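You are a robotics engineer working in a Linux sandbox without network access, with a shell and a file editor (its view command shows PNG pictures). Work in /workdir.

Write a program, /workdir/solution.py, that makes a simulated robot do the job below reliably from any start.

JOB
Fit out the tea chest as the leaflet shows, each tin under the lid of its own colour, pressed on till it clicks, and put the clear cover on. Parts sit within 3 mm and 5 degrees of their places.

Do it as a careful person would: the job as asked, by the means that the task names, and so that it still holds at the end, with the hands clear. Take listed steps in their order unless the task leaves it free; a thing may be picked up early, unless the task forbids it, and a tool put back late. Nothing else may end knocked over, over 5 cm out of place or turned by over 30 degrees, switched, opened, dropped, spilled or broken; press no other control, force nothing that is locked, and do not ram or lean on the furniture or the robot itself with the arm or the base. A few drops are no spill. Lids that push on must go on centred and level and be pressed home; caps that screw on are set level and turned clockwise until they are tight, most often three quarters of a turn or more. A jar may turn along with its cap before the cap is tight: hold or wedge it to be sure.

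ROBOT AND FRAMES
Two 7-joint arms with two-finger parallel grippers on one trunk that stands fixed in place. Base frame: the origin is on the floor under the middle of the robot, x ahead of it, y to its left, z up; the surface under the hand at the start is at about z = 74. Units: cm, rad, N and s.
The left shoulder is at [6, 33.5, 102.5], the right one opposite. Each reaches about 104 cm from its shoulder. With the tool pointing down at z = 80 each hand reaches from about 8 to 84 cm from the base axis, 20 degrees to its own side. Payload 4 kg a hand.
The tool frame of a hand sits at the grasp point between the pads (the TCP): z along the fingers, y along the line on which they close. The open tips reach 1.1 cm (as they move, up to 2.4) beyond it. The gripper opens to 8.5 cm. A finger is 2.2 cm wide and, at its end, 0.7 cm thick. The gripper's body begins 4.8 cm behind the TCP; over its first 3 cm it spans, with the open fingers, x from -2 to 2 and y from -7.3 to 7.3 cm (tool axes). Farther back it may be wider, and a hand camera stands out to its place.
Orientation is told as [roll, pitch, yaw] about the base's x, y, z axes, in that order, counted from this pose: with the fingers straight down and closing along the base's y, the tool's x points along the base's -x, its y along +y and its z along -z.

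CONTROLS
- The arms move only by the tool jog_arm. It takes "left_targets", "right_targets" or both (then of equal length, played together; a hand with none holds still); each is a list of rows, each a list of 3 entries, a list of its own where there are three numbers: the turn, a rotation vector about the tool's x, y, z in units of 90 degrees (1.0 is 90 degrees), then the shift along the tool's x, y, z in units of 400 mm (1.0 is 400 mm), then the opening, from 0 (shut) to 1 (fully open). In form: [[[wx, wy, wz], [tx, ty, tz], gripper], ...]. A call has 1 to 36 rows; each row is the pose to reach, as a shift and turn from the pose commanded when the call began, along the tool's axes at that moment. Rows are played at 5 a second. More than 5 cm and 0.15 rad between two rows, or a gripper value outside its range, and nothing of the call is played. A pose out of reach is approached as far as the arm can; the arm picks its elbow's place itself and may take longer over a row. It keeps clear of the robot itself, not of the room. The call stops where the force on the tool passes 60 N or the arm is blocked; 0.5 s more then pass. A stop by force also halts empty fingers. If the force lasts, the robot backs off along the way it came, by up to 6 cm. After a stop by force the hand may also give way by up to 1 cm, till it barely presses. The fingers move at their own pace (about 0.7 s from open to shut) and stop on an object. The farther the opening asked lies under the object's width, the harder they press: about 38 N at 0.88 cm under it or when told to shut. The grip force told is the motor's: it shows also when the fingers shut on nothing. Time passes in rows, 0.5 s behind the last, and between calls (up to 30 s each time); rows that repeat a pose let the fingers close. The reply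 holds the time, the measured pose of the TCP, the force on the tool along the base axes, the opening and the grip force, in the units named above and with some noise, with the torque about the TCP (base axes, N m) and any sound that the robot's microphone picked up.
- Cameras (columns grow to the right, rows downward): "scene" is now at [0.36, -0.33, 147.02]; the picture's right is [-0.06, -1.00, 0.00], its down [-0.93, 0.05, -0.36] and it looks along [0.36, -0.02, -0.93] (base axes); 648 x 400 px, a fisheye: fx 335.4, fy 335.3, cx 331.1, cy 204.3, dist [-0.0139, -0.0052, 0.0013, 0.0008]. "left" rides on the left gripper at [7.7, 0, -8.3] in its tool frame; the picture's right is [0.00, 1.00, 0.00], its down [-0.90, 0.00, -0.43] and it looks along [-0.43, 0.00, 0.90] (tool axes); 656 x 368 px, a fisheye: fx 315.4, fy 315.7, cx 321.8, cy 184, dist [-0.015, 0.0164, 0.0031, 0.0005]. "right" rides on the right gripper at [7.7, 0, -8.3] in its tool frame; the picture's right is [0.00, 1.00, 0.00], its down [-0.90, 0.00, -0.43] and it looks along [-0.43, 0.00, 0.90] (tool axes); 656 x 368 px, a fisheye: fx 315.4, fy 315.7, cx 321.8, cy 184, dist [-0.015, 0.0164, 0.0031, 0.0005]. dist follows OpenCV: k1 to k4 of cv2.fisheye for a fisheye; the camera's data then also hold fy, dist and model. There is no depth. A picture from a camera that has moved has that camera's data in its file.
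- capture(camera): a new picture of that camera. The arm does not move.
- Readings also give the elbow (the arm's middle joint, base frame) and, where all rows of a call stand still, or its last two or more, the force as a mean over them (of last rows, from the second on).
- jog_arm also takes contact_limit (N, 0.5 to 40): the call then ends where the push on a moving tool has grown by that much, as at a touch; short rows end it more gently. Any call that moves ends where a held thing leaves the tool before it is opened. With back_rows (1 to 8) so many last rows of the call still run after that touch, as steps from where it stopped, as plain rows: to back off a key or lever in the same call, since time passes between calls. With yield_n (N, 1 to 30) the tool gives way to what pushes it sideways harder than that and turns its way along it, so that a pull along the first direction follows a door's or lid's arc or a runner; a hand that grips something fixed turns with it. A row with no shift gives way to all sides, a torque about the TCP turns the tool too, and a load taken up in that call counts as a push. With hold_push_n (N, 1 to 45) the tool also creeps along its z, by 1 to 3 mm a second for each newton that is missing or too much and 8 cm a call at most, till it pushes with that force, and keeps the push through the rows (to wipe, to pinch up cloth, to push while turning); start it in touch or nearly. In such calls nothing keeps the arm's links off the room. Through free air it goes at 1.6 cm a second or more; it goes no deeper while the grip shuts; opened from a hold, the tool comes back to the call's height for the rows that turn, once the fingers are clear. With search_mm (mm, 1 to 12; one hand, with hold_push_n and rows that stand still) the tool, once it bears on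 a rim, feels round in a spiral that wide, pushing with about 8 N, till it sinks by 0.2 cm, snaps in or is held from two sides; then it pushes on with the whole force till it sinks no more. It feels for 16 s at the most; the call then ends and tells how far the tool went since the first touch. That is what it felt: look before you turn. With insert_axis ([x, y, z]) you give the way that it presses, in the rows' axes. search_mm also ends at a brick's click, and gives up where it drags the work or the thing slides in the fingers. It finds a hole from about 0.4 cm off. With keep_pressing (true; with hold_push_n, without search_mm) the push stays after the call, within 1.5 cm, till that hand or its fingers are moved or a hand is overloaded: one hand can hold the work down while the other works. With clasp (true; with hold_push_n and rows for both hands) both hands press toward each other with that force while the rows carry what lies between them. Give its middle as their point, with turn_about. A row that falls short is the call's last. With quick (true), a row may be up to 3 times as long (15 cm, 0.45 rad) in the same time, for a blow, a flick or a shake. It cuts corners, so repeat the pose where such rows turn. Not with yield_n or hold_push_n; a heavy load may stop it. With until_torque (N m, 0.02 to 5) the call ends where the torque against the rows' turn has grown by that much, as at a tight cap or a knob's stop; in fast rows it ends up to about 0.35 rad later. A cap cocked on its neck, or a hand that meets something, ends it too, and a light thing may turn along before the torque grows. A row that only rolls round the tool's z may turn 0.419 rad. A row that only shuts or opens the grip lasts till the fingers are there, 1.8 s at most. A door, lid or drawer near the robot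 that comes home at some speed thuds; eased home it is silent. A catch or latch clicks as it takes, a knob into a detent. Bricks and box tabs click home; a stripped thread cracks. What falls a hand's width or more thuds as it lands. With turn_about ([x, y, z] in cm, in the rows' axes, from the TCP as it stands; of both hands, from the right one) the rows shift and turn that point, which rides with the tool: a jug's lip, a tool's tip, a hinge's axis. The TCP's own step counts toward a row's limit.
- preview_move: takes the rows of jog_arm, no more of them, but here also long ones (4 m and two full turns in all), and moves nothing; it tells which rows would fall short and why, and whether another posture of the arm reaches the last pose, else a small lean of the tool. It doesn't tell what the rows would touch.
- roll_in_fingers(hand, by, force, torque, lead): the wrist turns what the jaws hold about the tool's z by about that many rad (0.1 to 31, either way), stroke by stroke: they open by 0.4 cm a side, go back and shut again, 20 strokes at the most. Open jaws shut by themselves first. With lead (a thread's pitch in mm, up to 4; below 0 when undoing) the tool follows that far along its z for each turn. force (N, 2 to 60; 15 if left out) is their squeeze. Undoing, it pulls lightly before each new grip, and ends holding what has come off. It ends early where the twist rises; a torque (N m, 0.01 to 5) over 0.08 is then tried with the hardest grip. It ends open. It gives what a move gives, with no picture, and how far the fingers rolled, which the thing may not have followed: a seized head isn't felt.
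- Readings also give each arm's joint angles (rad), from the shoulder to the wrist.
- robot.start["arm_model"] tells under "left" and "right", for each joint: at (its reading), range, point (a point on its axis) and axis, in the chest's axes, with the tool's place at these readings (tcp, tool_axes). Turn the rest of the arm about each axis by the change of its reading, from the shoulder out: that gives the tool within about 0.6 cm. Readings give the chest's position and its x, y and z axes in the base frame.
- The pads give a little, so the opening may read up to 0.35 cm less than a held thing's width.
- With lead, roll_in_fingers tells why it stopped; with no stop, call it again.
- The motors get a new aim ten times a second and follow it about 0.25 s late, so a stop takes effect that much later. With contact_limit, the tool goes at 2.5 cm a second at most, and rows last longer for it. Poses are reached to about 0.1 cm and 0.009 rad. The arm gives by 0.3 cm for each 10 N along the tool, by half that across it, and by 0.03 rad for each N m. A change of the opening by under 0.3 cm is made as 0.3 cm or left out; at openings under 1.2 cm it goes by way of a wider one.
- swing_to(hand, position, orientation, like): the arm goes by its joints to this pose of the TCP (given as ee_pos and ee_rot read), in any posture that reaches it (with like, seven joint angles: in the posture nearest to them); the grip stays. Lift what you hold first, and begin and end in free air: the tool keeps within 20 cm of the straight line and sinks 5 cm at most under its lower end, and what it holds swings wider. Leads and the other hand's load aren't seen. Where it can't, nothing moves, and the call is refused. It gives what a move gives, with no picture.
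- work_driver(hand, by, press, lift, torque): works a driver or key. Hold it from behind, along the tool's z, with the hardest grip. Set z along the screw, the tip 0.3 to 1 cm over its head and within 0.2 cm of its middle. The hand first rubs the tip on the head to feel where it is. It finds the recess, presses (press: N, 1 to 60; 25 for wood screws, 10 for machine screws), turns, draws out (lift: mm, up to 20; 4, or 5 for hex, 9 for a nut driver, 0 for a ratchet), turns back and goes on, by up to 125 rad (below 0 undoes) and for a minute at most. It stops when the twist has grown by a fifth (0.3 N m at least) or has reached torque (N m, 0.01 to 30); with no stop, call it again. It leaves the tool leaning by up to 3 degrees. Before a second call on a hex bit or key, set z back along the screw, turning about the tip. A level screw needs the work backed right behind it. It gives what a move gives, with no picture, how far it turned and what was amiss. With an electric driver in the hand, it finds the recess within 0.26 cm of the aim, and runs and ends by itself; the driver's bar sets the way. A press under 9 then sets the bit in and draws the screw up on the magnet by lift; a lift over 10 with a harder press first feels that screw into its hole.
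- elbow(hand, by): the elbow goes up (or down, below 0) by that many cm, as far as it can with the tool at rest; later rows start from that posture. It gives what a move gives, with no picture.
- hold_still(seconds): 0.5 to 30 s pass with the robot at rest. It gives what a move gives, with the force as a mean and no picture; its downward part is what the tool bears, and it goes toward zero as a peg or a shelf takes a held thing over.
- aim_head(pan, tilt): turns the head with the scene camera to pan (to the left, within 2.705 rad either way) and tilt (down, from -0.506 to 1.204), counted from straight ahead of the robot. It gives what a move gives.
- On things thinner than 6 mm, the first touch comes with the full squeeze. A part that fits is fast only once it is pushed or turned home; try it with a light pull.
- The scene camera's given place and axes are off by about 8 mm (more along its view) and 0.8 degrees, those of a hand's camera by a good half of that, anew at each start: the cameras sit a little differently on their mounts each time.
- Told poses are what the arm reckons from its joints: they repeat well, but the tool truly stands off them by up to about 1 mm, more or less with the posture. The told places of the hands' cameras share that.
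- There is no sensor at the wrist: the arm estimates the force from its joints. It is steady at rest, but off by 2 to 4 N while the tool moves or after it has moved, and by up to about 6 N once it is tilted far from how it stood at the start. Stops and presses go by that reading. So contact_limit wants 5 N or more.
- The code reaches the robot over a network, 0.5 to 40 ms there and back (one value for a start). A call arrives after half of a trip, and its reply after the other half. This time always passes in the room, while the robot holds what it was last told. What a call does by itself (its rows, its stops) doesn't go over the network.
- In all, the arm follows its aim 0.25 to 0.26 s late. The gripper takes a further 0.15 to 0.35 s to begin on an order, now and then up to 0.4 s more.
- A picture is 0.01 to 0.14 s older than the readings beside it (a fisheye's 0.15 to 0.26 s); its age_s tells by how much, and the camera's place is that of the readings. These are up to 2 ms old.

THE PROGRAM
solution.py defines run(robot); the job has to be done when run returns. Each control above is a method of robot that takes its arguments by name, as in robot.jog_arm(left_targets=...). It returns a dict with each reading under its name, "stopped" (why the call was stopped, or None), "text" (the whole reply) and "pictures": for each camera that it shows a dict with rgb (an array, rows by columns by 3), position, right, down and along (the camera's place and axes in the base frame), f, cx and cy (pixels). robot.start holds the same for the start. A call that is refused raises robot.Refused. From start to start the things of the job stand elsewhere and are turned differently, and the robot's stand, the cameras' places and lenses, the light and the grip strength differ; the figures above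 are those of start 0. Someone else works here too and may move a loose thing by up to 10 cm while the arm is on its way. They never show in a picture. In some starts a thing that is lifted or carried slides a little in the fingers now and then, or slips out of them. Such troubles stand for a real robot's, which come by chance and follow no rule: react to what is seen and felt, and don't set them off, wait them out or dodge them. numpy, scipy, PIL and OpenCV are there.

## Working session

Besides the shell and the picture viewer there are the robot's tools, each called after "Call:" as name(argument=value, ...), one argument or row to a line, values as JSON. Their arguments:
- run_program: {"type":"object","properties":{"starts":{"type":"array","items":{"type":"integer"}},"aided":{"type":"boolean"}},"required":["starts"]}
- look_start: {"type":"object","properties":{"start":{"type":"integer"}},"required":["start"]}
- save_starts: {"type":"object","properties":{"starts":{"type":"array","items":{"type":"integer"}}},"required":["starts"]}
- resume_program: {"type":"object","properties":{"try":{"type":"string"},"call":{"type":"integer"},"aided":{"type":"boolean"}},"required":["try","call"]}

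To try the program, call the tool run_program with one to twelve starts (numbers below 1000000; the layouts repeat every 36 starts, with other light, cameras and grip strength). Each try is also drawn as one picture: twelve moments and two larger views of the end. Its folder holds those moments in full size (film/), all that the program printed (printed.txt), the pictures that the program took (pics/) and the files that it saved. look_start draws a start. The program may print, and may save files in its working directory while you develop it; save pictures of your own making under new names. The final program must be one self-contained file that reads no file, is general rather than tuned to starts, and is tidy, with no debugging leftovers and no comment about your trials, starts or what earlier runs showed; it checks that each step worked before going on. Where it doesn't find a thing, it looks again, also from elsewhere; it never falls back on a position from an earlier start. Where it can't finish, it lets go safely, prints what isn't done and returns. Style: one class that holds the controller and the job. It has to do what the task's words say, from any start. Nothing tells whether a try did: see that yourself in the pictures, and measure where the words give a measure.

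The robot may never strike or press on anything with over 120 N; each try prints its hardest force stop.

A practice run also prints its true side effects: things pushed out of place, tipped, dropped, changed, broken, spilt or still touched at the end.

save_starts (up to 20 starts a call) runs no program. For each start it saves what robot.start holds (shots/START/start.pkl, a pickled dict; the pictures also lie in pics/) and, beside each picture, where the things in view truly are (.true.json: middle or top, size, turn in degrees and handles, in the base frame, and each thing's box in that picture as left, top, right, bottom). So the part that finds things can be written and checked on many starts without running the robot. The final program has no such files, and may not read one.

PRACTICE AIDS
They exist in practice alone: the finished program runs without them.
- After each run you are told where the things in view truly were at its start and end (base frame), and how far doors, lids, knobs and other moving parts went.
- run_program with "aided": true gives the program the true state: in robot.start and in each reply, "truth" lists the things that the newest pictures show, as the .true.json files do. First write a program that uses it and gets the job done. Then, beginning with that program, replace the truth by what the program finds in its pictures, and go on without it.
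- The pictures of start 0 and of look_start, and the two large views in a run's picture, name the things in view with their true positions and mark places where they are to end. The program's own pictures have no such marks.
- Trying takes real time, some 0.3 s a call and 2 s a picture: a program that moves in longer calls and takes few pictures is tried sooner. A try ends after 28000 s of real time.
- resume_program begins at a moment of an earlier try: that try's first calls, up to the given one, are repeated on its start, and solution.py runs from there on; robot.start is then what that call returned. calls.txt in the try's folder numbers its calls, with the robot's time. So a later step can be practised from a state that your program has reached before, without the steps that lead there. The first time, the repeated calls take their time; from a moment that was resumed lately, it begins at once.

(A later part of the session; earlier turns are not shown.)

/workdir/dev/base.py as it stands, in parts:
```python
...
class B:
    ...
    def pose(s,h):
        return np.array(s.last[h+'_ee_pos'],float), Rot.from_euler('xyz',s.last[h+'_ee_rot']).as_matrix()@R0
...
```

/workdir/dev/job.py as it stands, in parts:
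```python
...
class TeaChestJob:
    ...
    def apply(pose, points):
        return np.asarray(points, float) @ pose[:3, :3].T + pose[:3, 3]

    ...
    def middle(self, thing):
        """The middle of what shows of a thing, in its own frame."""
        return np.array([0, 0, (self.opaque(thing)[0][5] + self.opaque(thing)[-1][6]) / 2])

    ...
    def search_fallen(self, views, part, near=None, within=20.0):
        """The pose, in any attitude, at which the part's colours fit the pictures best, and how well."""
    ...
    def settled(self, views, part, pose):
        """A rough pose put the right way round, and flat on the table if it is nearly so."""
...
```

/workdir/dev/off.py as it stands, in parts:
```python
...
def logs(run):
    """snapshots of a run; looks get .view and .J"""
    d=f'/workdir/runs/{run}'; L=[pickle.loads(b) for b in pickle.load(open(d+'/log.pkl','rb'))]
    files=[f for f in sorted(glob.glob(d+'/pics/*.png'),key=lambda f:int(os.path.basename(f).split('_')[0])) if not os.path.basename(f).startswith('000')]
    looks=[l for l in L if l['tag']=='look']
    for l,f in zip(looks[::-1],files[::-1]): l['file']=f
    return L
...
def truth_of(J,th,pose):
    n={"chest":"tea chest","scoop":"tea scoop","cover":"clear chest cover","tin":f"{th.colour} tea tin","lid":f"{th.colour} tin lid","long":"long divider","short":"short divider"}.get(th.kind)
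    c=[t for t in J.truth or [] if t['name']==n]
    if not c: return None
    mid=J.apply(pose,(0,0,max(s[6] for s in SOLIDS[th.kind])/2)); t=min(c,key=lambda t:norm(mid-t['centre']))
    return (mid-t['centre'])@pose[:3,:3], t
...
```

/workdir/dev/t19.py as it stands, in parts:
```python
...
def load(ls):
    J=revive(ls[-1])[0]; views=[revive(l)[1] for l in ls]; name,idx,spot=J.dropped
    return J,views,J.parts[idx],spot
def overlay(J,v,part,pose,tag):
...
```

```bash
cd /workdir; sed -n 1480,1780p dev/job.py
```

```text
        hand = plan.hand
        self.take_over(hand)
        if self.pick(part, plan, plan.pick @ self.frame(z=-5)):
            if plan.passing:
                hand = self.hand_over(hand, part, plan.passing)
            if self.holds(hand):
                self.put_down(hand)
            self.park(hand)

    # ---------------------------------------------------------------- putting in place

    def measure_grip(self, view, part):
        """Find how far the part has sunk or tipped in the fingers; gives whether it was seen."""
        held = view.tool @ part.grip
        tips = self.apply(view.tool, (self.tip(part.grasp.width) - 0.5) * UP)
        pivot = inv(held) @ self.frame(*tips, self.yaw(view.tool))
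        best, most = held, 0.5
        for sunk in (0,) if part is self.scoop else (0, 0.5, 1.0):
            pose, share, _ = self.fit([view], part, self.raised(held, -sunk),
                                      (0.015, 0.2, 0.15, 0, 0.01, 0), (10, 6, 4, 4), pivot)
            if share > most:
                best, most = pose, share + 0.15
        part.grip[[0, 2]] = (inv(view.tool) @ best)[[0, 2]]
        return most > 0.5

    def measure_chest(self, views):
        """Refine the chest's pose; gives whether the pictures show it where it was."""
        pose, share = self.fit_level(views, self.chest, self.chest.pose, (4, 3, 2.5, 2))
        if share > 0.5:
            self.note(self.chest, pose)
        return share > 0.5

    def line_up(self, hand, part):
        """Hold the part over its place and measure both; gives the pose to bring it to, or None."""
        def effort(home):
            pose = self.chest.pose @ home @ inv(part.grip)
            twist = self.twist(hand, pose)
            return self.reach_cost(hand, pose, 5) + 0.15 * (abs(twist - now) + abs(twist - PI))

        now = self.twist(hand, self.tool(hand))
        home, chest_seen = min(self.homes(part), key=effort), False
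        for attempt in range(4):
            hover = self.raised(self.chest.pose @ home @ inv(part.grip), DEPTH[part.kind] + 2.5 + 1.5 * attempt)
            if part.kind in ("lid", "cover"):
                hover = self.raised(hover, 1.0) @ self.frame(x=-3.0 if part.kind == "lid" else 5.0)
            self.travel(hand, self.within_reach(hand, hover))
            if not self.holds(hand):
                break
            view = self.look(hand)
            seen = part.kind in HALF_LENGTH or self.measure_grip(view, part)
            chest_seen = self.measure_chest([self.past_load(view)]) or chest_seen
            target = self.chest.pose @ home
            if part.kind == "lid" and chest_seen:
                tin = self.tins[part.colour]
                pose, share = self.fit_level([view], tin, tin.pose)
                tin.pose, seen = (pose, seen) if share > SEEN else (tin.pose, False)
                target[:2, 3] = tin.pose[:2, 3]
            if not chest_seen:
                chest_seen = self.find_anywhere(hand, self.chest)
            elif seen or attempt > 1 and part.jams:
                return target
        part.jams += self.held[hand] is not None
        return None

    def holding(self, part, pose, height=0.0, shift=0.0):
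        """The tool's pose with the held part this high over a pose, and shifted along its length."""
        return self.raised(pose @ self.frame(shift), height) @ inv(part.grip)

    def height_over(self, part, pose):
        return (self.tool(part.hand) - self.holding(part, pose))[2, 3]

    def lower(self, part, target, depth):
        """Bring the held part straight down to the target; a divider goes to and fro where it enters slots."""
        sway = min(0.1 + 0.05 * part.jams, 0.2)
        poses = [self.holding(part, target, depth + (1.6 if part.kind in HALF_LENGTH else 0.6))]
        for entry in ENTRIES.get(part.kind, ()):
            poses += self.line(poses[-1], self.holding(part, target, entry + 0.1), 0.4)
            poses += [self.holding(part, target, entry + 0.1 - 0.06 * k, sway * np.sin(k * PI / 4))
                      for k in range(1, 13)]
        poses += self.line(poses[-1], self.holding(part, target, -0.03 if part is self.scoop else -0.3), 0.4)
        if self.move(part.hand, poses[0], step=1.2, rest=1):
            self.jog(part.hand, poses[1:], contact_limit=8)

    def work_home(self, divider, target):
        """Push the long divider on, to and fro, if a notch has caught; pulled out, it would take the chest along."""
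        for sway in (0.2, 0.25, 0.3):
            height = self.height_over(divider, target)
            if 0.25 < height < JAMMED["long"] and self.holds(divider.hand):
                self.jog(divider.hand, [self.holding(divider, target, z, sway * np.sin(k * PI / 4))
                                        for k, z in enumerate(np.arange(height, -0.4, -0.04))], contact_limit=22)

    def touching(self, pose, point):
        """The tool's pose, shifted so that the lowest of the shut fingertips is at this point."""
        tips = self.apply(pose, self.hand_points(0))
        return self.frame(*point - tips[tips[:, 2] < tips[:, 2].min() + 0.15].mean(0)) @ pose

    def press(self, hand, lid):
        """Press a lid home with the shut fingertips; gives whether it clicked or will sink no further.

        The push slants toward the shoulder, since the arm gives outward under it.
        """
        touch = self.touching(self.tool(hand), self.apply(lid.pose, 1.3 * UP))
        outward = self.to_wrist(hand, touch)[:2] / norm(self.to_wrist(hand, touch)[:2])
        self.set_opening(hand, 0)
        self.move(hand, self.raised(touch, 0.4), step=1.0, rest=1)
        self.move(hand, self.frame(*-0.9 * outward, -4.9) @ touch, step=0.155, contact_limit=38)
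        home = self.clicked or self.state["stopped"] and abs(self.tool(hand)[2, 3] - touch[2, 3]) < 0.25
        self.move(hand, self.raised(touch, 4), step=1.0)
        return bool(home)

    def place(self, hand, part):
        """Carry the part to the chest and put it in; if it jams, take it out again."""
        target = self.line_up(hand, part)
        if target is None:
            return
        self.clicked = False
        self.lower(part, target, DEPTH[part.kind])
        if part.kind == "long":
            self.work_home(part, target)
        if not self.holds(hand):
            return
        if self.height_over(part, target) > JAMMED[part.kind]:
            self.move(hand, self.holding(part, target, DEPTH[part.kind] + 6), step=1.0)
            part.jams += 1
            if part.jams % 2 == 0:
                part.stage = "astray"
            return
        self.release(hand, self.chest.pose @ part.home if part is self.scoop else target)
        part.fast = part.kind == "lid" and (self.press(hand, part) or self.press(hand, part))
        part.stage = "placed" if part.fast or part.kind != "lid" else "astray"

    # ---------------------------------------------------------------- checking

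    def offset(self, views, part):
        """Measure a part in the chest: how far it is off its place, level and upward; None if it is not seen."""
        pose, share = max((self.fit_level(views, part, part.pose @ self.frame(*stray), (6, 4, 3, 2), rise=0.3)
                           for stray in STRAYS.get(part.kind, [()])), key=lambda fit: fit[1])
        if share < SEEN:
            return None
        x, y, z, yaw, _, _ = self.figures(inv(self.chest.pose @ part.home) @ pose)
        part.pose = self.raised(pose, -z)
        if part.fast:
            self.tins[part.colour].pose = self.raised(part.pose, -LID_SEAT)
        return max(np.hypot(x, y), 0 if part.kind in ROUND else 3.4 * abs(np.sin(yaw))), z

    def find_caught(self, views, divider):
        """Measure a divider that is over its place but has caught on an edge; gives whether it is so."""
        home, half = self.chest.pose @ divider.home, HALF_LENGTH[divider.kind]
        guesses = [home @ self.frame(z=z + half * abs(pitch), pitch=pitch)
                   for z in (0, 1.7) for pitch in (0, 0.1, -0.1, 0.26, -0.26)]
        pose, share, _ = max((self.fit(views, divider, guess, (0.5, 0.2, 0.3, 0.02, 0.03, 0), (6, 4, 3, 2))
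                              for guess in guesses), key=lambda fit: fit[1])
        if share > 0.6:
            divider.pose = pose
        return share > 0.6

    def adjust(self, part):
        """Set a part right where it stands in the chest: the long divider, a tin, or a lid with its tin."""
        hand, home = part.hand, self.chest.pose @ part.home
        part.pose = self.frame(*self.figures(part.pose)[:4])
        target = self.frame(*home[:3, 3], self.figures(part.pose if part.kind in ROUND else home)[3])
        plan = SimpleNamespace(hand=hand, pick=part.pose @ part.grasp.pose, grasp=part.grasp,
                               opening=part.grasp.width + 1.0)
        if self.grab(part, plan):
            if part.kind == "long":
                self.work_home(part, target)
            else:
                self.move(hand, self.raised(self.tool(hand), 0.6))
                self.lower(part, target, 0)
            self.release(hand, target)

    def nudge(self, scoop):
        """Push the scoop to its place with an edge of the shut fingertips, dipped into its bowl."""
        def effort(hand, pose):
            room = self.clearance(self.apply(push @ pose, self.hand_points(0)), self.scenery(scoop)).min()
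            return (self.reach_cost(hand, pose, 4) + 0.15 * abs(self.twist(hand, pose) - PI)
                    + 10 * max(0, -room) + 0.5 * (hand != scoop.hand))

        target = self.chest.pose @ scoop.home
        way = (target - scoop.pose)[:3, 3]
        push = self.frame(*way * (1 + BOWL_PLAY / norm(way)))
        dips = [self.touching(scoop.pose @ self.frame(roll=0.35 * s) @ self.frame(yaw=turn) @ TOOL_DOWN,
                              self.apply(scoop.pose, (3.55, -0.41 * s, 1.85)))
                for s in (-1, 1) for turn in (-PI / 2, PI / 2)]
        hand, dip = min(itertools.product(SIDE, dips), key=lambda option: effort(*option))
        self.take_over(hand)
        scoop.hand, self.opening[hand] = hand, 0
        self.travel(hand, self.raised(dip, 3))
        if self.move(hand, dip, step=0.4, contact_limit=8):
            self.move(hand, push @ dip, step=0.15, contact_limit=8)
            scoop.pose = target
        self.move(hand, self.raised(dip, 4), step=1.0)

    def check(self, part):
        """See from two sides that a part sits in its place, and set it right if it is only shifted or caught."""
        self.take_over(part.hand)
        movable = part.kind in ROUND or part is self.scoop
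        doubt, caught = "unseen", False
        for attempt in range(5):
            views = [self.look_at(part.hand, part, 19 + attempt, aside) for aside in (-5, 5)]
            if not self.measure_chest(views):
                self.find_anywhere(part.hand, self.chest)
                continue
            offset = self.offset(views, part)
            seated = offset and (offset[1] < SEATED or part.fast)
            if seated and offset[0] < (0.17 if movable and attempt < 3 else 0.3):
                part.stage = "done"
                return
            doubt = "wrong" if offset else doubt
            caught = part.kind in HALF_LENGTH and attempt > 0 and self.find_caught(views, part)
            if caught and part.kind == "short":
                part.stage = "ready"
                return
            if attempt < 4 and (caught or seated and movable):
                (self.nudge if part is self.scoop else self.adjust)(part)
        if caught:
            raise RuntimeError("the long divider is stuck")
        if not part.fast:
            part.stage, part.doubt = "astray", doubt

    def inspect(self):
        """See that nothing in the chest was pushed off its place by what came after it."""
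        views = self.survey(self.scoop.hand, self.apply(self.chest.pose, 4 * UP), 23, 6)
        chest_seen = self.measure_chest(views)
        for part in (*self.lids.values(), self.scoop):
            offset = self.offset(views, part) if chest_seen else None
            part.stage = "done" if offset and offset[0] < 0.22 and offset[1] < SEATED else "placed"
        for part in (*self.lids.values(), self.scoop):
            self.install(part)

    # ---------------------------------------------------------------- the job

    def bring(self, part):
        """Take an upright part to its place; if it does not get there, set it down on the table."""
        plan = self.approach(part)
        if plan and self.pick(part, plan):
            if part.grasp.direct:
                self.place(plan.hand, part)
            if self.holds(plan.hand):
                self.put_down(plan.hand)
        elif len(part.missed) % 3 == 2 and not part.racked:
            part.stage = "astray"

    def stand_down(self):
        """Set down whatever is held and take both hands out of the way."""
        for hand in sorted(SIDE, key=lambda hand: self.held[hand] is not None):
            try:
                if self.holds(hand):
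                    self.put_down(hand)
                self.park(hand)
            except self.robot.Refused as trouble:
                print(f"The {hand} arm stays where it is:", trouble)

    def install(self, part):
        """Get a part into its place, going on from wherever it ends up if it slips or jams."""
        for _ in range(20):
            try:
                if part.stage == "astray":
                    self.recover(part)
                elif part.stage == "ready":
                    self.bring(part)
                if part.stage == "placed":
                    self.check(part)
            except self.robot.Refused:
                self.stand_down()
            if part.stage in ("placed", "done"):
                return
            if any(self.held.values()):
                break
        raise RuntimeError(f"the {part.name} could not be put in its place")

    def take_stock(self):
        missing = self.overview([self.leaflet, self.chest, self.rack, *self.parts[4:]])
        if missing:
            raise RuntimeError("not found: " + ", ".join(t.name for t in missing))
        for hand in ("right", "left"):
            self.calibrate(hand)
        self.find("left", self.leaflet)

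    def run(self):
        try:
            self.take_stock()
            for part in self.parts[:-1]:
                self.install(part)
            self.inspect()
            self.install(self.cover)
        except Exception as trouble:
            print("Stopped:", trouble)
        self.stand_down()
        left = [part.name for part in self.parts if part.stage != "done"]
        print("Not done: " + ", ".join(left) if left else "The tea chest is fitted out.")


def run(robot):
    TeaChestJob(robot).run()
```

```bash
cd /workdir; cat dev/sum.sh; cat dev/off.py; cat dev/t19.py; cat dev/t46.py; cat dev/hook.py; cat dev/x5.py; ls runs/037_start94
```

```text
#!/bin/bash
# short digest of a run's log: odd events only
for d in "$@"; do echo "#### $d"; python3 - "$d" <<'P'
import sys,re
L=open(f'/workdir/runs/{sys.argv[1]}/log.txt').read().split('\n')
cur='stock'; n={}; offs={}
for l in L:
    if l.startswith('==='): cur=l[4:]; n[cur]=dict(look=0,find=0,pd=0,adj=0); offs[cur]=[]
    elif cur in n:
        if '] look' in l: n[cur]['look']+=1
        if 'find>' in l or '(look_at)' in l and False: n[cur]['find']+=1
        if 'put_down>move' in l: n[cur]['pd']+=1
        if l.startswith('    offset'): m=re.search(r' (None|[\d.,+e-]+) \(',l); offs[cur].append(m.group(1).replace('0.','.'))
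    if l.startswith(('LOST','Stopped','Trace','   FOUND','   FETCH','   SHOVE','   MISSED','The l','The r')): print('  ',l.strip()[:130])
    if '!!' in l and 'held thing left' not in l and 'contact_limit' not in l and 'hold_push' not in l and 'heard' not in l.split('!!')[1][:8]: print('     ',l.split(' L ')[0].split(' R ')[0].strip(),l.split('!!')[1][:110])
    m=re.search(r'grip .* (True|False) change \((\S+) (\S+) (\S+) \| (\S+) (\S+) (\S+)\)',l)
    if m and (m.group(1)=='False' or max(abs(float(m.group(i))) for i in (2,3,4))>0.25 or abs(float(m.group(6)))>2): print('  ',cur,'::',l.strip())
print('  '+'; '.join(f"{k.split(' (')[0].replace(' divider','')}@{k.split('call ')[1][:-1]} L{v['look']}{' PD%d'%v['pd'] if v['pd'] else ''} {'/'.join(o.split(',')[0] for o in offs[k])}" for k,v in n.items() if v['look']>4 or k.startswith('insp')))
P
done
import sys,pickle,json,glob,time; sys.path.insert(0,'/workdir/dev')
import numpy as np, cv2
from types import SimpleNamespace as NS
import job; from job import *
np.set_printoptions(precision=2,suppress=True,linewidth=170)
def start(i): return TeaChestJob(NS(start=pickle.load(open(f'/workdir/shots/{i}/start.pkl','rb'))))
def draw(J,view,kind,pose,im=None,s=2,col=None):
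    if im is None: im=cv2.resize((255*(view.rgb[:,:,::-1]/255.)**0.75).astype(np.uint8),None,fx=s,fy=s,interpolation=cv2.INTER_CUBIC)
    if kind is None: return im
    e=J.outline(kind,J.apply(inv(pose),view.pose[:3,3]))
    for u,k in zip(J.project(view,J.apply(pose,e[:,:3])),e[:,9]):
        cv2.circle(im,tuple(int(round(x*16)) for x in (u+0.5)*s-0.5),12,col or [(255,0,255),(255,255,0),(0,255,255),(0,255,0),(0,0,255)][int(k)],-1,cv2.LINE_AA,4)
    return im
import os
def logs(run):
    """snapshots of a run; looks get .view and .J"""
    d=f'/workdir/runs/{run}'; L=[pickle.loads(b) for b in pickle.load(open(d+'/log.pkl','rb'))]
    files=[f for f in sorted(glob.glob(d+'/pics/*.png'),key=lambda f:int(os.path.basename(f).split('_')[0])) if not os.path.basename(f).startswith('000')]
    looks=[l for l in L if l['tag']=='look']
    for l,f in zip(looks[::-1],files[::-1]): l['file']=f
    return L
def revive(l,cls=None):
    J=TeaChestJob.__new__(cls or TeaChestJob); J.__dict__.update(pickle.loads(pickle.dumps(l['job']))); J.state=l['state']; J.truth=l['truth']
    if 'file' not in l: return J
    return J,J.view_of(l['camera'],dict(l['lens'],rgb=cv2.imread(l['file'])[:,:,::-1]))
def at(run,n): return revive([l for l in logs(run) if l['tag']=='look' and l['n']==n][0])

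def truth_of(J,th,pose):
    n={"chest":"tea chest","scoop":"tea scoop","cover":"clear chest cover","tin":f"{th.colour} tea tin","lid":f"{th.colour} tin lid","long":"long divider","short":"short divider"}.get(th.kind)
    c=[t for t in J.truth or [] if t['name']==n]
    if not c: return None
    mid=J.apply(pose,(0,0,max(s[6] for s in SOLIDS[th.kind])/2)); t=min(c,key=lambda t:norm(mid-t['centre']))
    return (mid-t['centre'])@pose[:3,:3], t
_revive=revive
def revive(l,cls=None):
    r=_revive(l,cls); J=r[0] if isinstance(r,tuple) else r
    J.__dict__.setdefault('searches',0)
    for p in J.parts+[J.chest,J.rack,J.leaflet]:
        p.__dict__.setdefault('doubt',None); p.__dict__.setdefault('fast',False); p.__dict__.setdefault('missed',[])
        if not hasattr(p,'stage'): p.stage='done' if p.done else 'ready'; p.racked=p.kind in HALF_LENGTH and p.grasp is None
    return r

_revive2=revive
def revive(l,cls=None):
    r=_revive2(l,cls); J=r[0] if isinstance(r,tuple) else r
    if not hasattr(J,'table'): J.table=J.apply(J.leaflet.pose,TABLE_FROM_LEAFLET) if J.leaflet.pose is not None else np.array([60,0,74.])
    return r
# offline test of search_fallen on the drop runs
from off import *
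def cases(runs):
    for run in runs:
        L=[l for l in logs(run) if l['tag']=='look' and l['who']=='survey' and 'dropped' in l['job']]
        for i in range(0,len(L),4): yield run,L[i:i+4]
def load(ls):
    J=revive(ls[-1])[0]; views=[revive(l)[1] for l in ls]; name,idx,spot=J.dropped
    return J,views,J.parts[idx],spot
def overlay(J,v,part,pose,tag):
    im=draw(J,v,None,None,s=1); sol=SOLIDS[part.kind][:1] if part.kind=='cover' else SOLIDS[part.kind]
    P=[]
    for x,y,a,b,r,lo,hi in sol:
        if r: P+=[(x+r*np.cos(t),y+r*np.sin(t),z) for t in np.arange(30)*PI/15 for z in (lo,hi)]
        else: P+=[(x+s*a,y+j*b,z) for s in np.linspace(-1,1,21) for j in (-1,1) for z in (lo,hi)]
    P=np.array(P); U=J.project(v,J.apply(pose,P)); c=U.mean(0); k=1.6 if part.kind in HALF_LENGTH else 2.4
    if part.kind=='long': k=1.1
    M=np.array([[k,0,160-k*c[0]],[0,k,130-k*c[1]]]); im=cv2.warpAffine(im,M,(320,260),flags=cv2.INTER_CUBIC)
    for u,p in zip(U,P): cv2.circle(im,tuple(int(x*16) for x in M@[*u,1]),14,(0,0,255) if p[2]>0.1 else (255,255,0),-1,cv2.LINE_AA,4)
    cv2.putText(im,tag,(3,12),0,0.45,(0,255,255)); return im
if __name__=='__main__':
    ims=[]
    for run,ls in cases(sys.argv[1:]):
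        J,views,part,spot=load(ls); t=time.time()
        pose,q=J.search_fallen(views,part,spot); t=time.time()-t
        if hasattr(J,'settled') and q>0.1: pose=J.settled(views,part,pose)
        r=truth_of(J,part,pose)
        print(run,ls[-1]['n'],part.name,f'q {q:.2f} tilt {np.degrees(np.arccos(np.clip(pose[2,2],-1,1))):.0f}',(pose[:3,:3]@r[0],r[1]['tilt']) if r else '',f'{t:.1f}s')
        ims.append(overlay(J,views[1],part,pose,f"{run[-7:]}:{ls[-1]['n']}"))
    while len(ims)%4: ims.append(0*ims[0])
    cv2.imwrite('/tmp/a.png',np.vstack([np.hstack(ims[i:i+4]) for i in range(0,len(ims),4)]))
from t19 import *
L=[l for l in logs('035_start86') if l['tag']=='look' and l['who']=='survey' and 514<l['n']<534]
for ls in (L[:4],L[4:8]):
    J,views,part,spot=load(ls); pose,q=J.search_fallen(views,part,spot); pose=J.settled(views,part,pose); m=J.middle(part)
    print(round(q,2),J.apply(pose,m),np.degrees(J.figures(pose)[3:]))
    for roll in (-0.6,-0.4,-0.2,0,0.2,0.4,0.6):
        t=time.time(); p,s,_=J.fit(views,part,J.turned(pose,m,0,0,roll),(0.3,0.3,0.3,0.05,0.05,0.15),(8,6,4,3,2),J.frame(*m))
        print('  ',roll,round(s,2),J.apply(p,m),np.degrees(J.figures(p)[3:]),truth_of(J,part,p)[0],round(time.time()-t,2))


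# ======================= DEBUG HOOK (dev only) =======================
import pickle, sys, time, base64, traceback
np.set_printoptions(precision=2, suppress=True, linewidth=200)
RESUME = None
ONLY = None
KEEP = ("mount", "held", "opening", "aim", "chest", "rack", "leaflet", "dividers", "tins", "lids", "scoop", "cover", "parts")


class Tap:
    def __init__(s, robot):
        s._r = robot; s.n = 0; s.start = robot.start; s.Refused = robot.Refused; s.truth = robot.start.get("truth"); s.t = 0

    def __getattr__(s, name):
        f = getattr(s._r, name)
        def call(**kw):
            s.n += 1
            try:
                r = f(**kw)
            except s.Refused as e:
                print(f"Traceback REFUSED {name} call {s.n}: {str(e)[:150]}"); raise
            if r.get("truth"): s.truth = r["truth"]
            s.t = r.get("time_s", s.t)
            if name == "swing_to": print(f"Traceback SWING call {s.n}")
            if name not in ("capture", "preview_move"):
                hand = s.hand = "left" if "left_targets" in kw else "right" if "right_targets" in kw else kw.get("hand", s.__dict__.get("hand"))
                extra = {k: v for k, v in kw.items() if not k.endswith("_targets")}
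                odd = [l for l in r["text"].split("\n") if not l.startswith(("time_s", "left_", "right_", "chest ", "head pan", "left joints allow", "right joints allow"))]
                who = [fr.name for fr in traceback.extract_stack() if fr.name not in ("call", "run", "jog", "<module>")][-2:]
                line = f"  [{s.n}] t{s.t:.0f} {'>'.join(who)} {name if name != 'jog_arm' else len(kw[hand + '_targets'])} {extra or ''}"
                if hand:
                    line += f" {hand[0].upper()} {np.array(r[hand + '_ee_pos'])} {np.round(r[hand + '_ee_rot'], 3).tolist()} F{r[hand + '_wrist_force']} w{r[hand + '_width']} g{r[hand + '_finger_force']}"
                print(line + ("  !! " + " | ".join(odd).split("; the commanded")[0].replace("the force on the tool changed by as much as was asked", "touch") + "".join(" | " + o for o in odd[1:] if o.startswith("heard")) if odd else ""))
            return r
        return call


def fig(J, p):
    f = J.figures(p)
    return f"({f[0]:.2f} {f[1]:.2f} {f[2]:.2f} | {np.degrees(f[3]):.1f} {np.degrees(f[4]):.1f} {np.degrees(f[5]):.1f})"


class Debug(TeaChestJob):
    def __init__(self, robot):
        super().__init__(Tap(robot))
        self.log = []
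        if RESUME:
            d = pickle.loads(base64.b64decode(RESUME))
            self.robot.n = d["n"]
            self.__dict__.update(d["job"])
            if "left_ee_pos" not in self.state:
                self.state = d["state"]
            self.resumed = True; self.table = self.apply(self.leaflet.pose, TABLE_FROM_LEAFLET)
            self.clicked = False
            for p in self.parts:
                p.__dict__.setdefault("fast", False); p.__dict__.setdefault("missed", [])

    def snapshot(self, tag, **more):
        job = {k: v for k, v in self.__dict__.items() if k not in ("robot", "state", "log", "resumed")}
        state = {k: v for k, v in self.state.items() if k not in ("pictures", "arm_model")}
        self.log.append(pickle.dumps(dict(n=self.robot.n, tag=tag, job=job, state=state, truth=self.robot.truth, **more)))

    def look(self, camera):
        v = super().look(camera)
        who = [fr.name for fr in traceback.extract_stack() if fr.name not in ("run", "look", "<module>")][-1]
        print(f"  [{self.robot.n}] look {camera} ({who})")
        self.snapshot("look", camera=camera, who=who, lens={k: x for k, x in v.lens.items() if k != "rgb"})
        return v

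    def true_of(self, th):
        n = {"chest": "tea chest", "scoop": "tea scoop", "cover": "clear chest cover", "tin": f"{th.colour} tea tin", "lid": f"{th.colour} tin lid", "long": "long divider", "short": "short divider"}.get(th.kind)
        return [t for t in self.robot.truth or [] if t["name"] == n]

    def versus(self, th, pose):
        c = self.true_of(th)
        if not c: return ""
        h = max(s[6] for s in SOLIDS[th.kind])
        mid = self.apply(pose, (0, 0, h / 2))
        t = min(c, key=lambda t: norm(mid - t["centre"]))
        dy = (np.degrees(self.figures(pose)[3]) - t["yaw"] - (90 if th.kind == "scoop" else 0) + 90) % 180 - 90
        return f" err{mid - t['centre']}" + ("" if th.colour else f" {dy:.1f}deg") + (f" truetilt {t['tilt']}" if t.get("tilt") else "")

    def search(self, view, thing, *a, **k):
        r = super().search(view, thing, *a, **k)
        print(f"    search {thing.name} {r[1]:.2f} {fig(self, r[0])}{self.versus(thing, r[0])}")
        return r

    def fit(self, views, thing, *a, **k):
        r = super().fit(views, thing, *a, **k)
        self.last_fit = None
        print(f"    fit {thing.name} {r[1]:.2f} {fig(self, r[0])}{self.versus(thing, r[0])}" + (f" shift {fig(self, r[2])}" if len(views) > 1 else ""))
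        return r

    def plan(self, part):
        r = super().plan(part)
        print(f"    plan {part.name} {r.hand} cost {r.cost:.1f} pick {fig(self, r.pick @ TOOL_DOWN)}")
        return r

    def offset(self, views, part):
        r = super().offset(views, part)
        print(f"    offset {part.name} {'%.2f,%+.2f' % r if r else None} {fig(self, inv(self.chest.pose) @ part.pose)}")
        return r

    def holds(self, hand):
        part = self.held[hand]
        r = super().holds(hand)
        if part and not r: print(f"LOST {part.name} call {self.robot.n} at {fig(self, self.tool(hand))}")
        return r

    def measure_grip(self, view, part):
        old = part.grip
        r = super().measure_grip(view, part)
        d = self.figures(inv(old) @ part.grip)
        print(f"    grip {part.name} {r} change {fig(self, inv(old) @ part.grip)}")
        return r

    def search_fallen(self, views, part, *a):
        r = super().search_fallen(views, part, *a)
        print(f"    search_fallen {part.name} {r[1]:.2f} {fig(self, r[0])}{self.versus(part, r[0])}")
        return r

    def survey(self, hand, point, *a):
        self.dropped = (self.current.name, [p is self.current for p in self.parts].index(True), point) if hasattr(self, "current") else None
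        if self.dropped is None: del self.dropped
        return super().survey(hand, point, *a)

    def find_fallen(self, part):
        super().find_fallen(part)
        print(f"   FOUND {part.name} call {self.robot.n} tilt {np.degrees(np.arccos(np.clip(part.pose[2, 2], -1, 1))):.0f} {fig(self, part.pose)}{self.versus(part, part.pose)}")

    def plan_fetch(self, part):
        self.snapshot("fetch", part=part.name)
        p = super().plan_fetch(part)
        if p: print(f"   FETCH {p.hand} cost {p.cost:.1f} w{p.grasp.width} o{p.opening:.1f} g{p.grasp.cost:.1f} z{p.pick[:3, 2]}" + (f" pass {p.passing.cost:.1f}" if p.passing else ""))
        return p

    def plan_shove(self, part):
        self.snapshot("shove", part=part.name)
        p = super().plan_shove(part)
        print(f"   SHOVE {p.hand} cost {p.cost:.1f} from {p.start[:3, 3]} z{p.start[:3, 2]} by {p.shift[:2, 3]}")
        return p

    def grab(self, part, plan, start=None):
        r = super().grab(part, plan, start)
        if not r: print(f"   MISSED {part.name} call {self.robot.n}")
        return r

    def install(self, part):
        self.current = part
        if part.stage == 'done': return
        print(f"=== {part.name} (call {self.robot.n})")
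        self.snapshot("install", part=part.name)
        if part.stage == 'done' or ONLY and not any(o in part.name for o in ONLY): return
        return super().install(part)

    def inspect(self):
        print(f"=== inspect (call {self.robot.n})")
        self.snapshot("install", part="inspect")
        if not ONLY or "inspect" in ONLY: super().inspect()

    def take_stock(self):
        if not RESUME: super().take_stock()


def _traced(name):
    inner = getattr(Debug, name)
    def wrapper(self, *a):
        try:
            return inner(self, *a)
        except RuntimeError:
            raise
        except Exception:
            traceback.print_exc(file=sys.stdout); raise
    setattr(Debug, name, wrapper)
for _n in ("install", "take_stock", "inspect"): _traced(_n)


def run(robot):
    import io
    out, sys.stdout = sys.stdout, io.StringIO()
    job = Debug(robot)
    t0 = time.process_time()
    try:
        job.run()
    except Exception:
        traceback.print_exc(file=sys.stdout)
    print("calls", job.robot.n, "cpu", round(time.process_time() - t0), "robot time", job.robot.t)
    pickle.dump(job.log, open("log.pkl", "wb"))
    text, sys.stdout = sys.stdout.getvalue(), out
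    open("log.txt", "w").write(text)
    print("\n".join(l for l in text.split("\n") if l and not l.startswith((" ", "===", "LOST"))) [-300:])

class Debug(Debug):
    """let parts go on the way to the chest, to practise the recovery"""
    CHANCE = 0.35
    def jog(self, hand, poses, **options):
        part = self.held[hand]
        names = [fr.name for fr in traceback.extract_stack()]
        if part and "line_up" in names and "travel" in names and not hasattr(part, "let_go"):
            part.let_go = True
            rng = np.random.default_rng(int(time.time() * 1000))
            if rng.random() < self.CHANCE:
                poses = list(poses)
                k = int(rng.integers(0, max(1, len(poses) - 5)) * rng.choice([0.4, 1]))
                back, rows = inv(self.tool(hand)), []
                for i, p in enumerate(poses[:k + 4]):
                    step = back @ p
                    rows.append([(Rotation.from_matrix(step[:3, :3]).as_rotvec() / (PI / 2)).tolist(), (step[:3, 3] / 40).tolist(),
                                 float((self.opening[hand] if i < k else part.grasp.width + 0.8) / 8.5)])
                try:
                    self.state = self.robot.jog_arm(**{hand + "_targets": rows})
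                    self.opening[hand] = part.grasp.width + 0.8
                    return False
                except self.robot.Refused:
                    pass
        return super().jog(hand, poses, **options)

    def install(self, part):
        try:
            super().install(part)
        except RuntimeError as e:
            print("Stopped", e)
            if part.kind in HALF_LENGTH: raise
            part.pose = None
            if part.kind == "tin": self.lids[part.colour].stage = "done"
calls.txt
film
film.png
log.pkl
log.txt
pics
printed.txt
solution.py
```

```bash
cd /workdir; tail -40 runs/037_start94/log.txt | cut -c1-260; cat runs/037_start94/printed.txt | tail -20
```

```text
  [878] t1808 find_fallen>head_views aim_head {'pan': 0, 'tilt': 1.2} R [ 40.91 -50.94  97.08] [0.0, 0.002, 3.14] F[-1.0, -0.2, -1.0] w8.53 g0.1
  [879] t1809 find_fallen>head_views hold_still {'seconds': 0.5} R [ 40.91 -50.94  97.08] [0.0, 0.002, 3.14] F[-0.9, -0.1, -0.9] w8.53 g0.0
  [880] look scene (head_views)
    search_fallen cover 0.04 (58.61 -2.98 76.94 | 2.9 51.0 -86.0) err[ 0.32 28.02  0.07] -12.1deg
   FOUND cover call 880 tilt 0 (58.30 -28.04 74.00 | 14.8 0.0 -0.0) err[-0.   -0.04  0.  ] -0.2deg
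    plan cover right cost 0.8 pick (58.30 -28.04 81.15 | -165.2 -0.0 0.0)
  [881] t1820 approach>travel 12  R [ 58.31 -28.06  87.53] [0.0, -0.005, -2.885] F[-0.2, -0.9, -1.2] w8.53 g0.0
  [882] look right (approach)
    search cover 0.95 (58.01 -27.97 74.00 | -164.0 -0.0 0.0) err[-0.29  0.03  0.  ] 1.0deg
    fit cover 1.00 (58.36 -28.04 74.00 | -165.0 -0.0 0.0) err[ 0.06 -0.04  0.  ] -0.0deg
    fit cover 1.00 (58.36 -28.05 74.00 | -165.2 -0.0 0.0) err[ 0.06 -0.05  0.  ] -0.2deg
    plan cover right cost 0.8 pick (58.36 -28.05 81.15 | -165.2 -0.0 0.0)
  [883] t1822 grab>travel 4  R [ 58.37 -28.12  83.56] [0.002, -0.002, -2.885] F[-0.1, 0.3, -0.2] w3.39 g0.1
  [884] t1824 grab>move 5 {'contact_limit': 10} R [ 58.36 -27.99  81.13] [0.002, -0.002, -2.885] F[0.5, 0.3, -0.4] w3.39 g0.1
  [885] t1825 grab>set_opening 2  R [ 58.34 -27.99  81.12] [0.002, -0.002, -2.885] F[0.3, 0.7, -0.5] w1.39 g27.2
  [886] t1826 pick>move 3  R [ 58.39 -28.06  83.13] [0.002, -0.002, -2.885] F[-1.5, 0.5, -5.2] w1.39 g27.4
  [887] t1831 line_up>travel 19  R [57.25 11.96 91.05] [0.002, 0.01, -1.574] F[0.4, -1.5, -4.8] w1.39 g27.1
  [888] look right (line_up)
    fit cover 1.00 (57.32 12.07 84.00 | -90.2 0.8 0.1) err[0.12 0.13 0.1 ] -0.2deg truetilt 1
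    fit cover 1.00 (57.32 12.05 83.96 | -90.2 0.6 0.1) err[0.11 0.11 0.06] -0.2deg truetilt 1
    fit cover 0.00 (57.32 12.05 82.97 | -90.2 0.6 0.1) err[ 0.11  0.12 -0.93] -0.2deg truetilt 1
    grip cover True change (0.00 0.00 -0.00 | 0.0 -0.0 -0.0)
    fit chest 0.90 (57.56 7.00 74.00 | -90.1 -0.0 0.0) err[ 0.06 -0.    0.  ] -0.1deg
    fit chest 0.84 (57.56 7.00 74.00 | -90.1 -0.0 0.0) err[ 0.06 -0.    0.  ] -0.1deg
  [889] t1833 lower>move 6  R [57.55  7.04 87.91] [0.002, -0.009, -1.566] F[-0.8, -0.4, -4.5] w1.39 g27.5
  [890] t1835 place>lower 11 {'contact_limit': 8} R [57.63  7.   83.92] [0.002, -0.003, -1.571] F[-1.4, -0.1, 4.0] w1.39 g27.6
  [891] t1837 release>set_opening 2  R [57.63  7.01 83.93] [0.0, -0.002, -1.572] F[0.3, 0.6, -0.6] w2.35 g0.1
  [892] t1838 release>move 3  R [57.59  6.94 86.94] [0.002, -0.002, -1.572] F[-0.6, -0.4, -2.3] w2.35 g0.0
  [893] t1840 look_at>travel 6  R [51.72  4.55 91.14] [0.003, 0.297, -1.572] F[0.1, -1.1, -1.4] w8.53 g0.0
  [894] look right (look_at)
  [895] t1842 look_at>travel 6  R [61.72  4.54 91.01] [-0.004, 0.297, -1.572] F[-0.2, -1.5, -1.2] w8.53 g0.1
  [896] look right (look_at)
    fit chest 0.80 (57.54 6.90 74.00 | -90.0 -0.0 0.0) err[ 0.04 -0.1   0.  ] -0.0deg shift (0.00 0.00 0.00 | 0.0 -0.0 0.0)
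    fit chest 0.72 (57.54 6.90 74.00 | -90.0 -0.0 0.0) err[ 0.04 -0.1   0.  ] -0.0deg shift (0.00 0.00 0.00 | 0.0 -0.0 0.0)
    fit cover 1.00 (57.66 6.90 76.73 | -90.2 -0.0 0.0) err[ 0.06 -0.1  -0.07] -0.2deg shift (0.00 0.00 0.00 | 0.0 -0.0 0.0)
    fit cover 0.97 (57.66 6.90 76.73 | -90.2 -0.0 0.0) err[ 0.06 -0.1  -0.07] -0.2deg shift (0.00 0.00 0.00 | 0.0 -0.0 0.0)
    offset cover 0.11,+0.01 (0.00 0.11 2.72 | -0.1 -0.0 0.0)
  [897] t1847 park>travel 21  R [ 40.95 -50.96  96.84] [-0.004, 0.004, -3.142] F[1.0, 0.9, -0.8] w8.53 g0.0
The tea chest is fitted out.
calls 897 cpu 356 robot time 1846.7
The tea chest is fitted out.
calls 897 cpu 356 robot time 1846.7
```

```bash
cd /workdir; grep -n "=== inspect" runs/037_start94/log.txt; awk '/=== inspect/{f=1} f' runs/037_start94/log.txt | grep -E "offset|===|LOST|FOUND|FETCH|SHOVE|MISSED|!!" | cut -c1-230; cd dev; python3 - <<'P'
from off import *
L=logs('037_start94')
last=None
for l in L:
    if l['n']<600: continue
    t={x['name']:x for x in (l['truth'] or [])}
    if 'red tin lid' in t and 'tea chest' in t:
        c=t['tea chest']; r=t['red tin lid']
        yaw=np.radians(c['yaw']); d=np.array(r['centre'])-c['centre']
        loc=(d[0]*np.cos(yaw)+d[1]*np.sin(yaw), -d[0]*np.sin(yaw)+d[1]*np.cos(yaw))
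        s=(tuple(c['centre']),c['yaw'],tuple(r['centre']))
        if s!=last: print(l['n'],l['tag'],s,np.round(loc,2)); last=s
P
```

```text
1243:=== inspect (call 563)
=== inspect (call 563)
    offset red lid 0.04,+0.05 (-8.81 3.26 4.85 | -135.0 -0.0 0.0)
    offset green lid 0.03,+0.05 (-2.34 3.27 4.85 | -45.0 -0.0 0.0)
    offset yellow lid 0.11,+0.04 (4.18 3.36 4.85 | -45.0 -0.0 0.0)
    offset blue lid 0.12,+0.06 (-8.81 -3.13 4.85 | -45.0 -0.0 0.0)
    offset white lid 0.09,+0.05 (-2.28 -3.20 4.85 | -45.0 -0.0 0.0)
    offset purple lid 0.05,+0.05 (4.12 -3.21 4.85 | -45.0 -0.0 0.0)
    offset scoop 0.12,-0.02 (10.26 0.03 0.75 | 89.7 -0.0 0.0)
=== cover (call 571)
LOST cover call 580 at (57.52 11.77 95.36 | 89.6 -5.5 179.8)
   FOUND cover call 644 tilt 39 (63.31 5.91 78.89 | 59.3 -38.9 -0.0) err[ 0.95  1.19 -0.67] -9.7deg truetilt 13
   FETCH right cost 2.2 w1.4 o3.8 g1.0 z[ 0.32  0.54 -0.78]
  [646] t1293 grab>move 10 {'contact_limit': 10} R [61.12  1.77 85.75] [0.0, -0.688, 1.035] F[1.1, -1.3, -0.7] w3.77 g0.1  !! stopped in row 10 (right hand): touch
   MISSED cover call 647
   FOUND cover call 690 tilt 38 (64.51 6.14 78.71 | -128.0 37.9 -0.0) err[ 1.18  1.09 -0.42] -13.0deg truetilt 13
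   FETCH right cost 2.1 w1.4 o3.8 g1.0 z[ 0.38  0.48 -0.79]
  [692] t1391 grab>move 11 {'contact_limit': 10} R [61.3   1.9  85.64] [-0.005, 0.663, -2.239] F[-0.2, -1.9, 1.7] w3.77 g0.1  !! stopped in row 9 (right hand): touch
   MISSED cover call 693
   FOUND cover call 715 tilt 38 (64.53 6.20 78.62 | -128.6 38.2 0.0) err[ 1.08  1.05 -0.52] -13.6deg truetilt 13
   SHOVE left cost 2.1 from [71.2  18.54 88.71] z[ 0.  0. -1.] by [-5.75 -9.96]
   FOUND cover call 804 tilt 39 (64.47 6.23 78.72 | 53.4 -38.5 0.0) err[ 1.06  1.03 -0.44] -11.6deg truetilt 13
   FETCH right cost 2.1 w1.4 o3.8 g1.0 z[ 0.37  0.5  -0.78]
  [806] t1643 grab>move 11 {'contact_limit': 10} R [61.67  2.26 85.65] [0.0, -0.683, 0.932] F[-0.2, -1.6, 0.6] w3.8 g0.3  !! stopped in row 11 (right hand): touch
   MISSED cover call 807
   FOUND cover call 850 tilt 14 (61.84 4.47 78.46 | 66.3 -0.1 14.0) err[-0.1   0.08 -0.13] 0.3deg truetilt 13
   FETCH right cost 2.7 w1.4 o3.8 g1.8 z[-0.11  0.33 -0.94]
  [856] t1767 put_down>move 14 {'contact_limit': 12} R [ 57.76 -28.21  81.16] [-0.002, 0.266, -2.882] F[-0.9, 0.1, -3.5] w1.39 g27.0  !! stopped in row 14 (right hand): touch
   FOUND cover call 880 tilt 0 (58.30 -28.04 74.00 | 14.8 0.0 -0.0) err[-0.   -0.04  0.  ] -0.2deg
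    offset cover 0.11,+0.01 (0.00 0.11 2.72 | -0.1 -0.0 0.0)
602 look ((57.5, 7.0, 76.1), -90.0, (60.8, 15.8, 79.6)) [-8.8  3.3]
650 look ((57.5, 7.0, 76.1), -90.0, (60.6, 15.6, 79.6)) [-8.6  3.1]
```

```bash
cd /workdir; grep -E "===|LOST|FOUND|FETCH|SHOVE|MISSED|search_fallen|!!" runs/037_start91/log.txt | sed -n 1,60p | cut -c1-200
```

```text
=== short divider (call 27)
=== short divider (call 43)
=== short divider (call 59)
LOST short divider call 67 at (58.42 6.45 89.13 | 1.6 -0.1 179.8)
    search_fallen short divider 0.83 (60.64 9.12 77.05 | 11.1 -18.5 88.0) err[ 0.04  0.05 -0.1 ] 0.1deg truetilt 87
   FOUND short divider call 95 tilt 88 (60.64 9.12 77.05 | 11.1 -18.5 88.0) err[ 0.04  0.05 -0.1 ] 0.1deg truetilt 87
   FETCH left cost 6.3 w3.4 o5.8 g0.0 z[ 0.07 -0.02 -1.  ] pass 1.0
  [109] t227 put_down>move 14 {'contact_limit': 12} R [ 32.44 -11.86  77.59] [0.0, 0.267, -1.309] F[-1.8, 0.8, -0.4] w0.49 g32.2  !! stopped in row 14 (right hand): touch
    search_fallen short divider 0.67 (31.11 -6.28 77.52 | 104.8 0.3 -179.0) err[-0.02 -0.    0.12] -0.2deg
   FOUND short divider call 121 tilt 0 (31.08 -6.30 74.00 | 104.8 0.0 0.0) err[-0.02 -0.    0.  ] -0.2deg
=== long divider (call 138)
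  [148] t316 place>lower 35 {'contact_limit': 8} L [58.05 15.66 79.05] [-0.002, 0.005, -1.543] F[-1.2, 1.2, 1.8] w0.49 g32.2  !! stopped in row 35 (left hand): touch
=== red tin (call 154)
=== green tin (call 182)
LOST green tin call 190 at (61.39 16.32 90.98 | 47.0 -0.1 -179.9)
    search_fallen green tin 0.50 (53.35 22.59 76.93 | -88.1 -55.3 -90.0) err[ 1.05  0.08 -0.37] truetilt 90
   FOUND green tin call 198 tilt 90 (53.35 22.59 76.58 | 1.9 90.0 0.0) err[ 1.05  0.08 -0.72] truetilt 90
   SHOVE left cost 10.0 from [58.18 26.4  80.54] z[ 0.  0. -1.] by [-1.29 -4.83]
    search_fallen green tin 0.53 (52.33 19.67 77.11 | 96.1 23.9 91.1) err[ 1.02  0.13 -0.23] truetilt 90
   FOUND green tin call 210 tilt 90 (52.33 19.67 76.58 | -174.3 90.0 180.0) err[ 1.02  0.13 -0.72] truetilt 90
   FETCH left cost 5.2 w5.05 o7.4 g1.0 z[-0.5  -0.05 -0.87]
  [212] t461 grab>move 10 {'contact_limit': 10} L [56.8  20.06 79.88] [0.005, -0.525, -3.04] F[-2.8, 0.8, 1.1] w7.46 g0.1  !! stopped in row 8 (left hand): touch
   MISSED green tin call 213
    search_fallen green tin 0.53 (52.29 19.72 77.18 | -92.6 70.0 -97.5) err[ 0.98  0.12 -0.24] truetilt 90
   FOUND green tin call 221 tilt 93 (52.29 19.72 77.18 | -175.6 87.5 180.0) err[ 0.98  0.12 -0.24] truetilt 90
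   SHOVE left cost 2.8 from [51.17 22.93 81.04] z[ 0.  0. -1.] by [ 4.6 -4.6]
  [224] t500 shove>move 17 {'contact_limit': 10} L [52.1  22.16 81.18] [0.002, -0.002, 1.311] F[-4.1, 2.0, 0.6] w0.0 g19.5  !! stopped in row 6 (left hand): touch
    search_fallen green tin 0.55 (53.09 19.25 76.98 | -82.6 37.5 -84.4) err[ 1.28  0.13 -0.12] truetilt 90
   FOUND green tin call 233 tilt 86 (53.09 19.25 76.98 | 4.0 85.6 0.0) err[ 1.28  0.13 -0.12] truetilt 90
   FETCH left cost 2.7 w5.05 o7.4 g1.8 z[-0.43 -0.03 -0.9 ]
  [235] t533 grab>move 11 {'contact_limit': 10} L [55.75 19.39 79.98] [-0.005, -0.445, -3.068] F[-4.5, -0.9, -0.8] w7.46 g0.1  !! stopped in row 10 (left hand): touch
   MISSED green tin call 236
    search_fallen green tin 0.55 (53.13 19.20 76.92 | 102.0 -62.9 80.4) err[ 1.32  0.06 -0.18] truetilt 90
   FOUND green tin call 244 tilt 86 (53.13 19.20 76.92 | 3.5 85.7 0.0) err[ 1.32  0.06 -0.18] truetilt 90
   FETCH left cost 5.7 w5.05 o7.4 g1.8 z[-0.43 -0.03 -0.9 ]
  [246] t584 grab>move 10 {'contact_limit': 10} L [55.83 19.26 79.99] [-0.002, -0.443, -3.082] F[-1.6, 1.4, -1.3] w7.46 g0.0  !! stopped in row 10 (left hand): touch
   MISSED green tin call 247
    search_fallen green tin 0.55 (53.09 19.22 76.97 | -86.6 -16.5 -86.1) err[ 1.28  0.13 -0.17] truetilt 90
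   FOUND green tin call 255 tilt 86 (53.09 19.22 76.97 | 4.6 86.3 0.0) err[ 1.28  0.13 -0.17] truetilt 90
   SHOVE left cost 2.5 from [51.37 23.53 81.14] z[ 0.  0. -1.] by [ 4.95 -4.95]
  [258] t629 shove>move 18 {'contact_limit': 10} L [53.18 21.87 81.28] [-0.005, -0.004, 2.876] F[-1.6, 2.0, 2.8] w0.0 g28.3  !! stopped in row 9 (left hand): touch
    search_fallen green tin 0.56 (53.13 19.11 77.01 | -87.3 -24.7 -86.5) err[ 1.21  0.   -0.14] truetilt 90
   FOUND green tin call 267 tilt 87 (53.13 19.11 77.01 | 4.2 86.8 0.0) err[ 1.21  0.   -0.14] truetilt 90
   FETCH right cost 6.0 w5.05 o7.4 g0.0 z[ 0.06  0.   -1.  ] pass 0.8
  [271] t689 grab>move 11 {'contact_limit': 10} R [54.37 19.73 79.48] [0.031, -0.058, 0.08] F[0.7, -0.2, 0.1] w7.56 g0.5  !! stopped in row 11 (right hand): touch
   MISSED green tin call 272
    search_fallen green tin 0.55 (53.18 19.23 76.94 | -94.8 -61.0 -80.2) err[ 1.26  0.1  -0.15] truetilt 90
   FOUND green tin call 282 tilt 85 (53.18 19.23 76.94 | 3.8 85.3 0.0) err[ 1.26  0.1  -0.15] truetilt 90
   FETCH left cost 6.5 w5.05 o7.4 g1.8 z[-0.43 -0.03 -0.9 ]
  [284] t747 grab>move 11 {'contact_limit': 10} L [57.09 19.51 79.93] [-0.01, -0.434, -3.075] F[-3.0, 0.0, 1.7] w7.53 g0.7  !! stopped in row 11 (left hand): touch
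   MISSED green tin call 285
    search_fallen green tin 0.55 (53.17 19.16 76.95 | -84.2 15.9 -85.1) err[ 1.26  0.06 -0.14] truetilt 90
   FOUND green tin call 293 tilt 85 (53.17 19.16 76.95 | 4.4 85.2 0.0) err[ 1.26  0.06 -0.14] truetilt 90
   SHOVE left cost 2.3 from [51.49 21.94 81.18] z[ 0.  0. -1.] by [ 4.33 -2.5 ]
  [296] t793 shove>move 13 {'contact_limit': 10} L [53.65 20.82 81.26] [0.005, -0.002, 1.305] F[-2.3, 0.7, -0.2] w0.0 g28.1  !! stopped in row 9 (left hand): touch
    search_fallen green tin 0.55 (55.49 18.44 76.95 | 98.1 -52.6 81.3) err[ 1.28 -0.   -0.11] truetilt 90
   FOUND green tin call 305 tilt 85 (55.49 18.44 76.95 | 1.2 84.7 0.0) err[ 1.28 -0.   -0.11] truetilt 90
   FETCH left cost 8.2 w5.2 o7.6 g2.9 z[ 0.08  0.26 -0.96] pass 0.5
   MISSED green tin call 310
    search_fallen green tin 0.52 (57.65 18.77 76.82 | 83.5 25.4 75.3) err[1.69 0.06 0.12] truetilt 90
```

```bash
cd /workdir/dev; cat > t48.py <<'P'
from t19 import *
run=sys.argv[1]; lo=int(sys.argv[2])
L=[l for l in logs(run) if l['tag']=='look' and l['who']=='survey' and l['n']>=lo][:4]
print([l['n'] for l in L])
J,views,part,spot=load(L)
t=time.time(); pose,q=J.search_fallen(views,part,spot); pose=J.settled(views,part,pose)
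print(part.name,q,time.time()-t,J.apply(pose,J.middle(part)),pose[:3,2],truth_of(J,part,pose))
ims=[cv2.resize(overlay(J,v,part,pose,''),None,fx=1.5,fy=1.5) for v in views]
cv2.imwrite('/tmp/a.png',np.vstack([np.hstack(ims[:2]),np.hstack(ims[2:])]))
P
python3 t48.py 037_start91 190
```

```text
[192, 194, 196, 198]
green tin 0.49761896079528073 7.995596885681152 [55.95 22.68 76.58] [1.   0.03 0.  ] (array([0.72, 0.04, 1.05]), {'name': 'green tea tin', 'centre': [54.9, 22.6, 77.3], 'size': [5.2, 5.2, 5.2], 'yaw': 92.0, 'tilt': 90, 'foot_top_z': [74.3, 80.2]})
```

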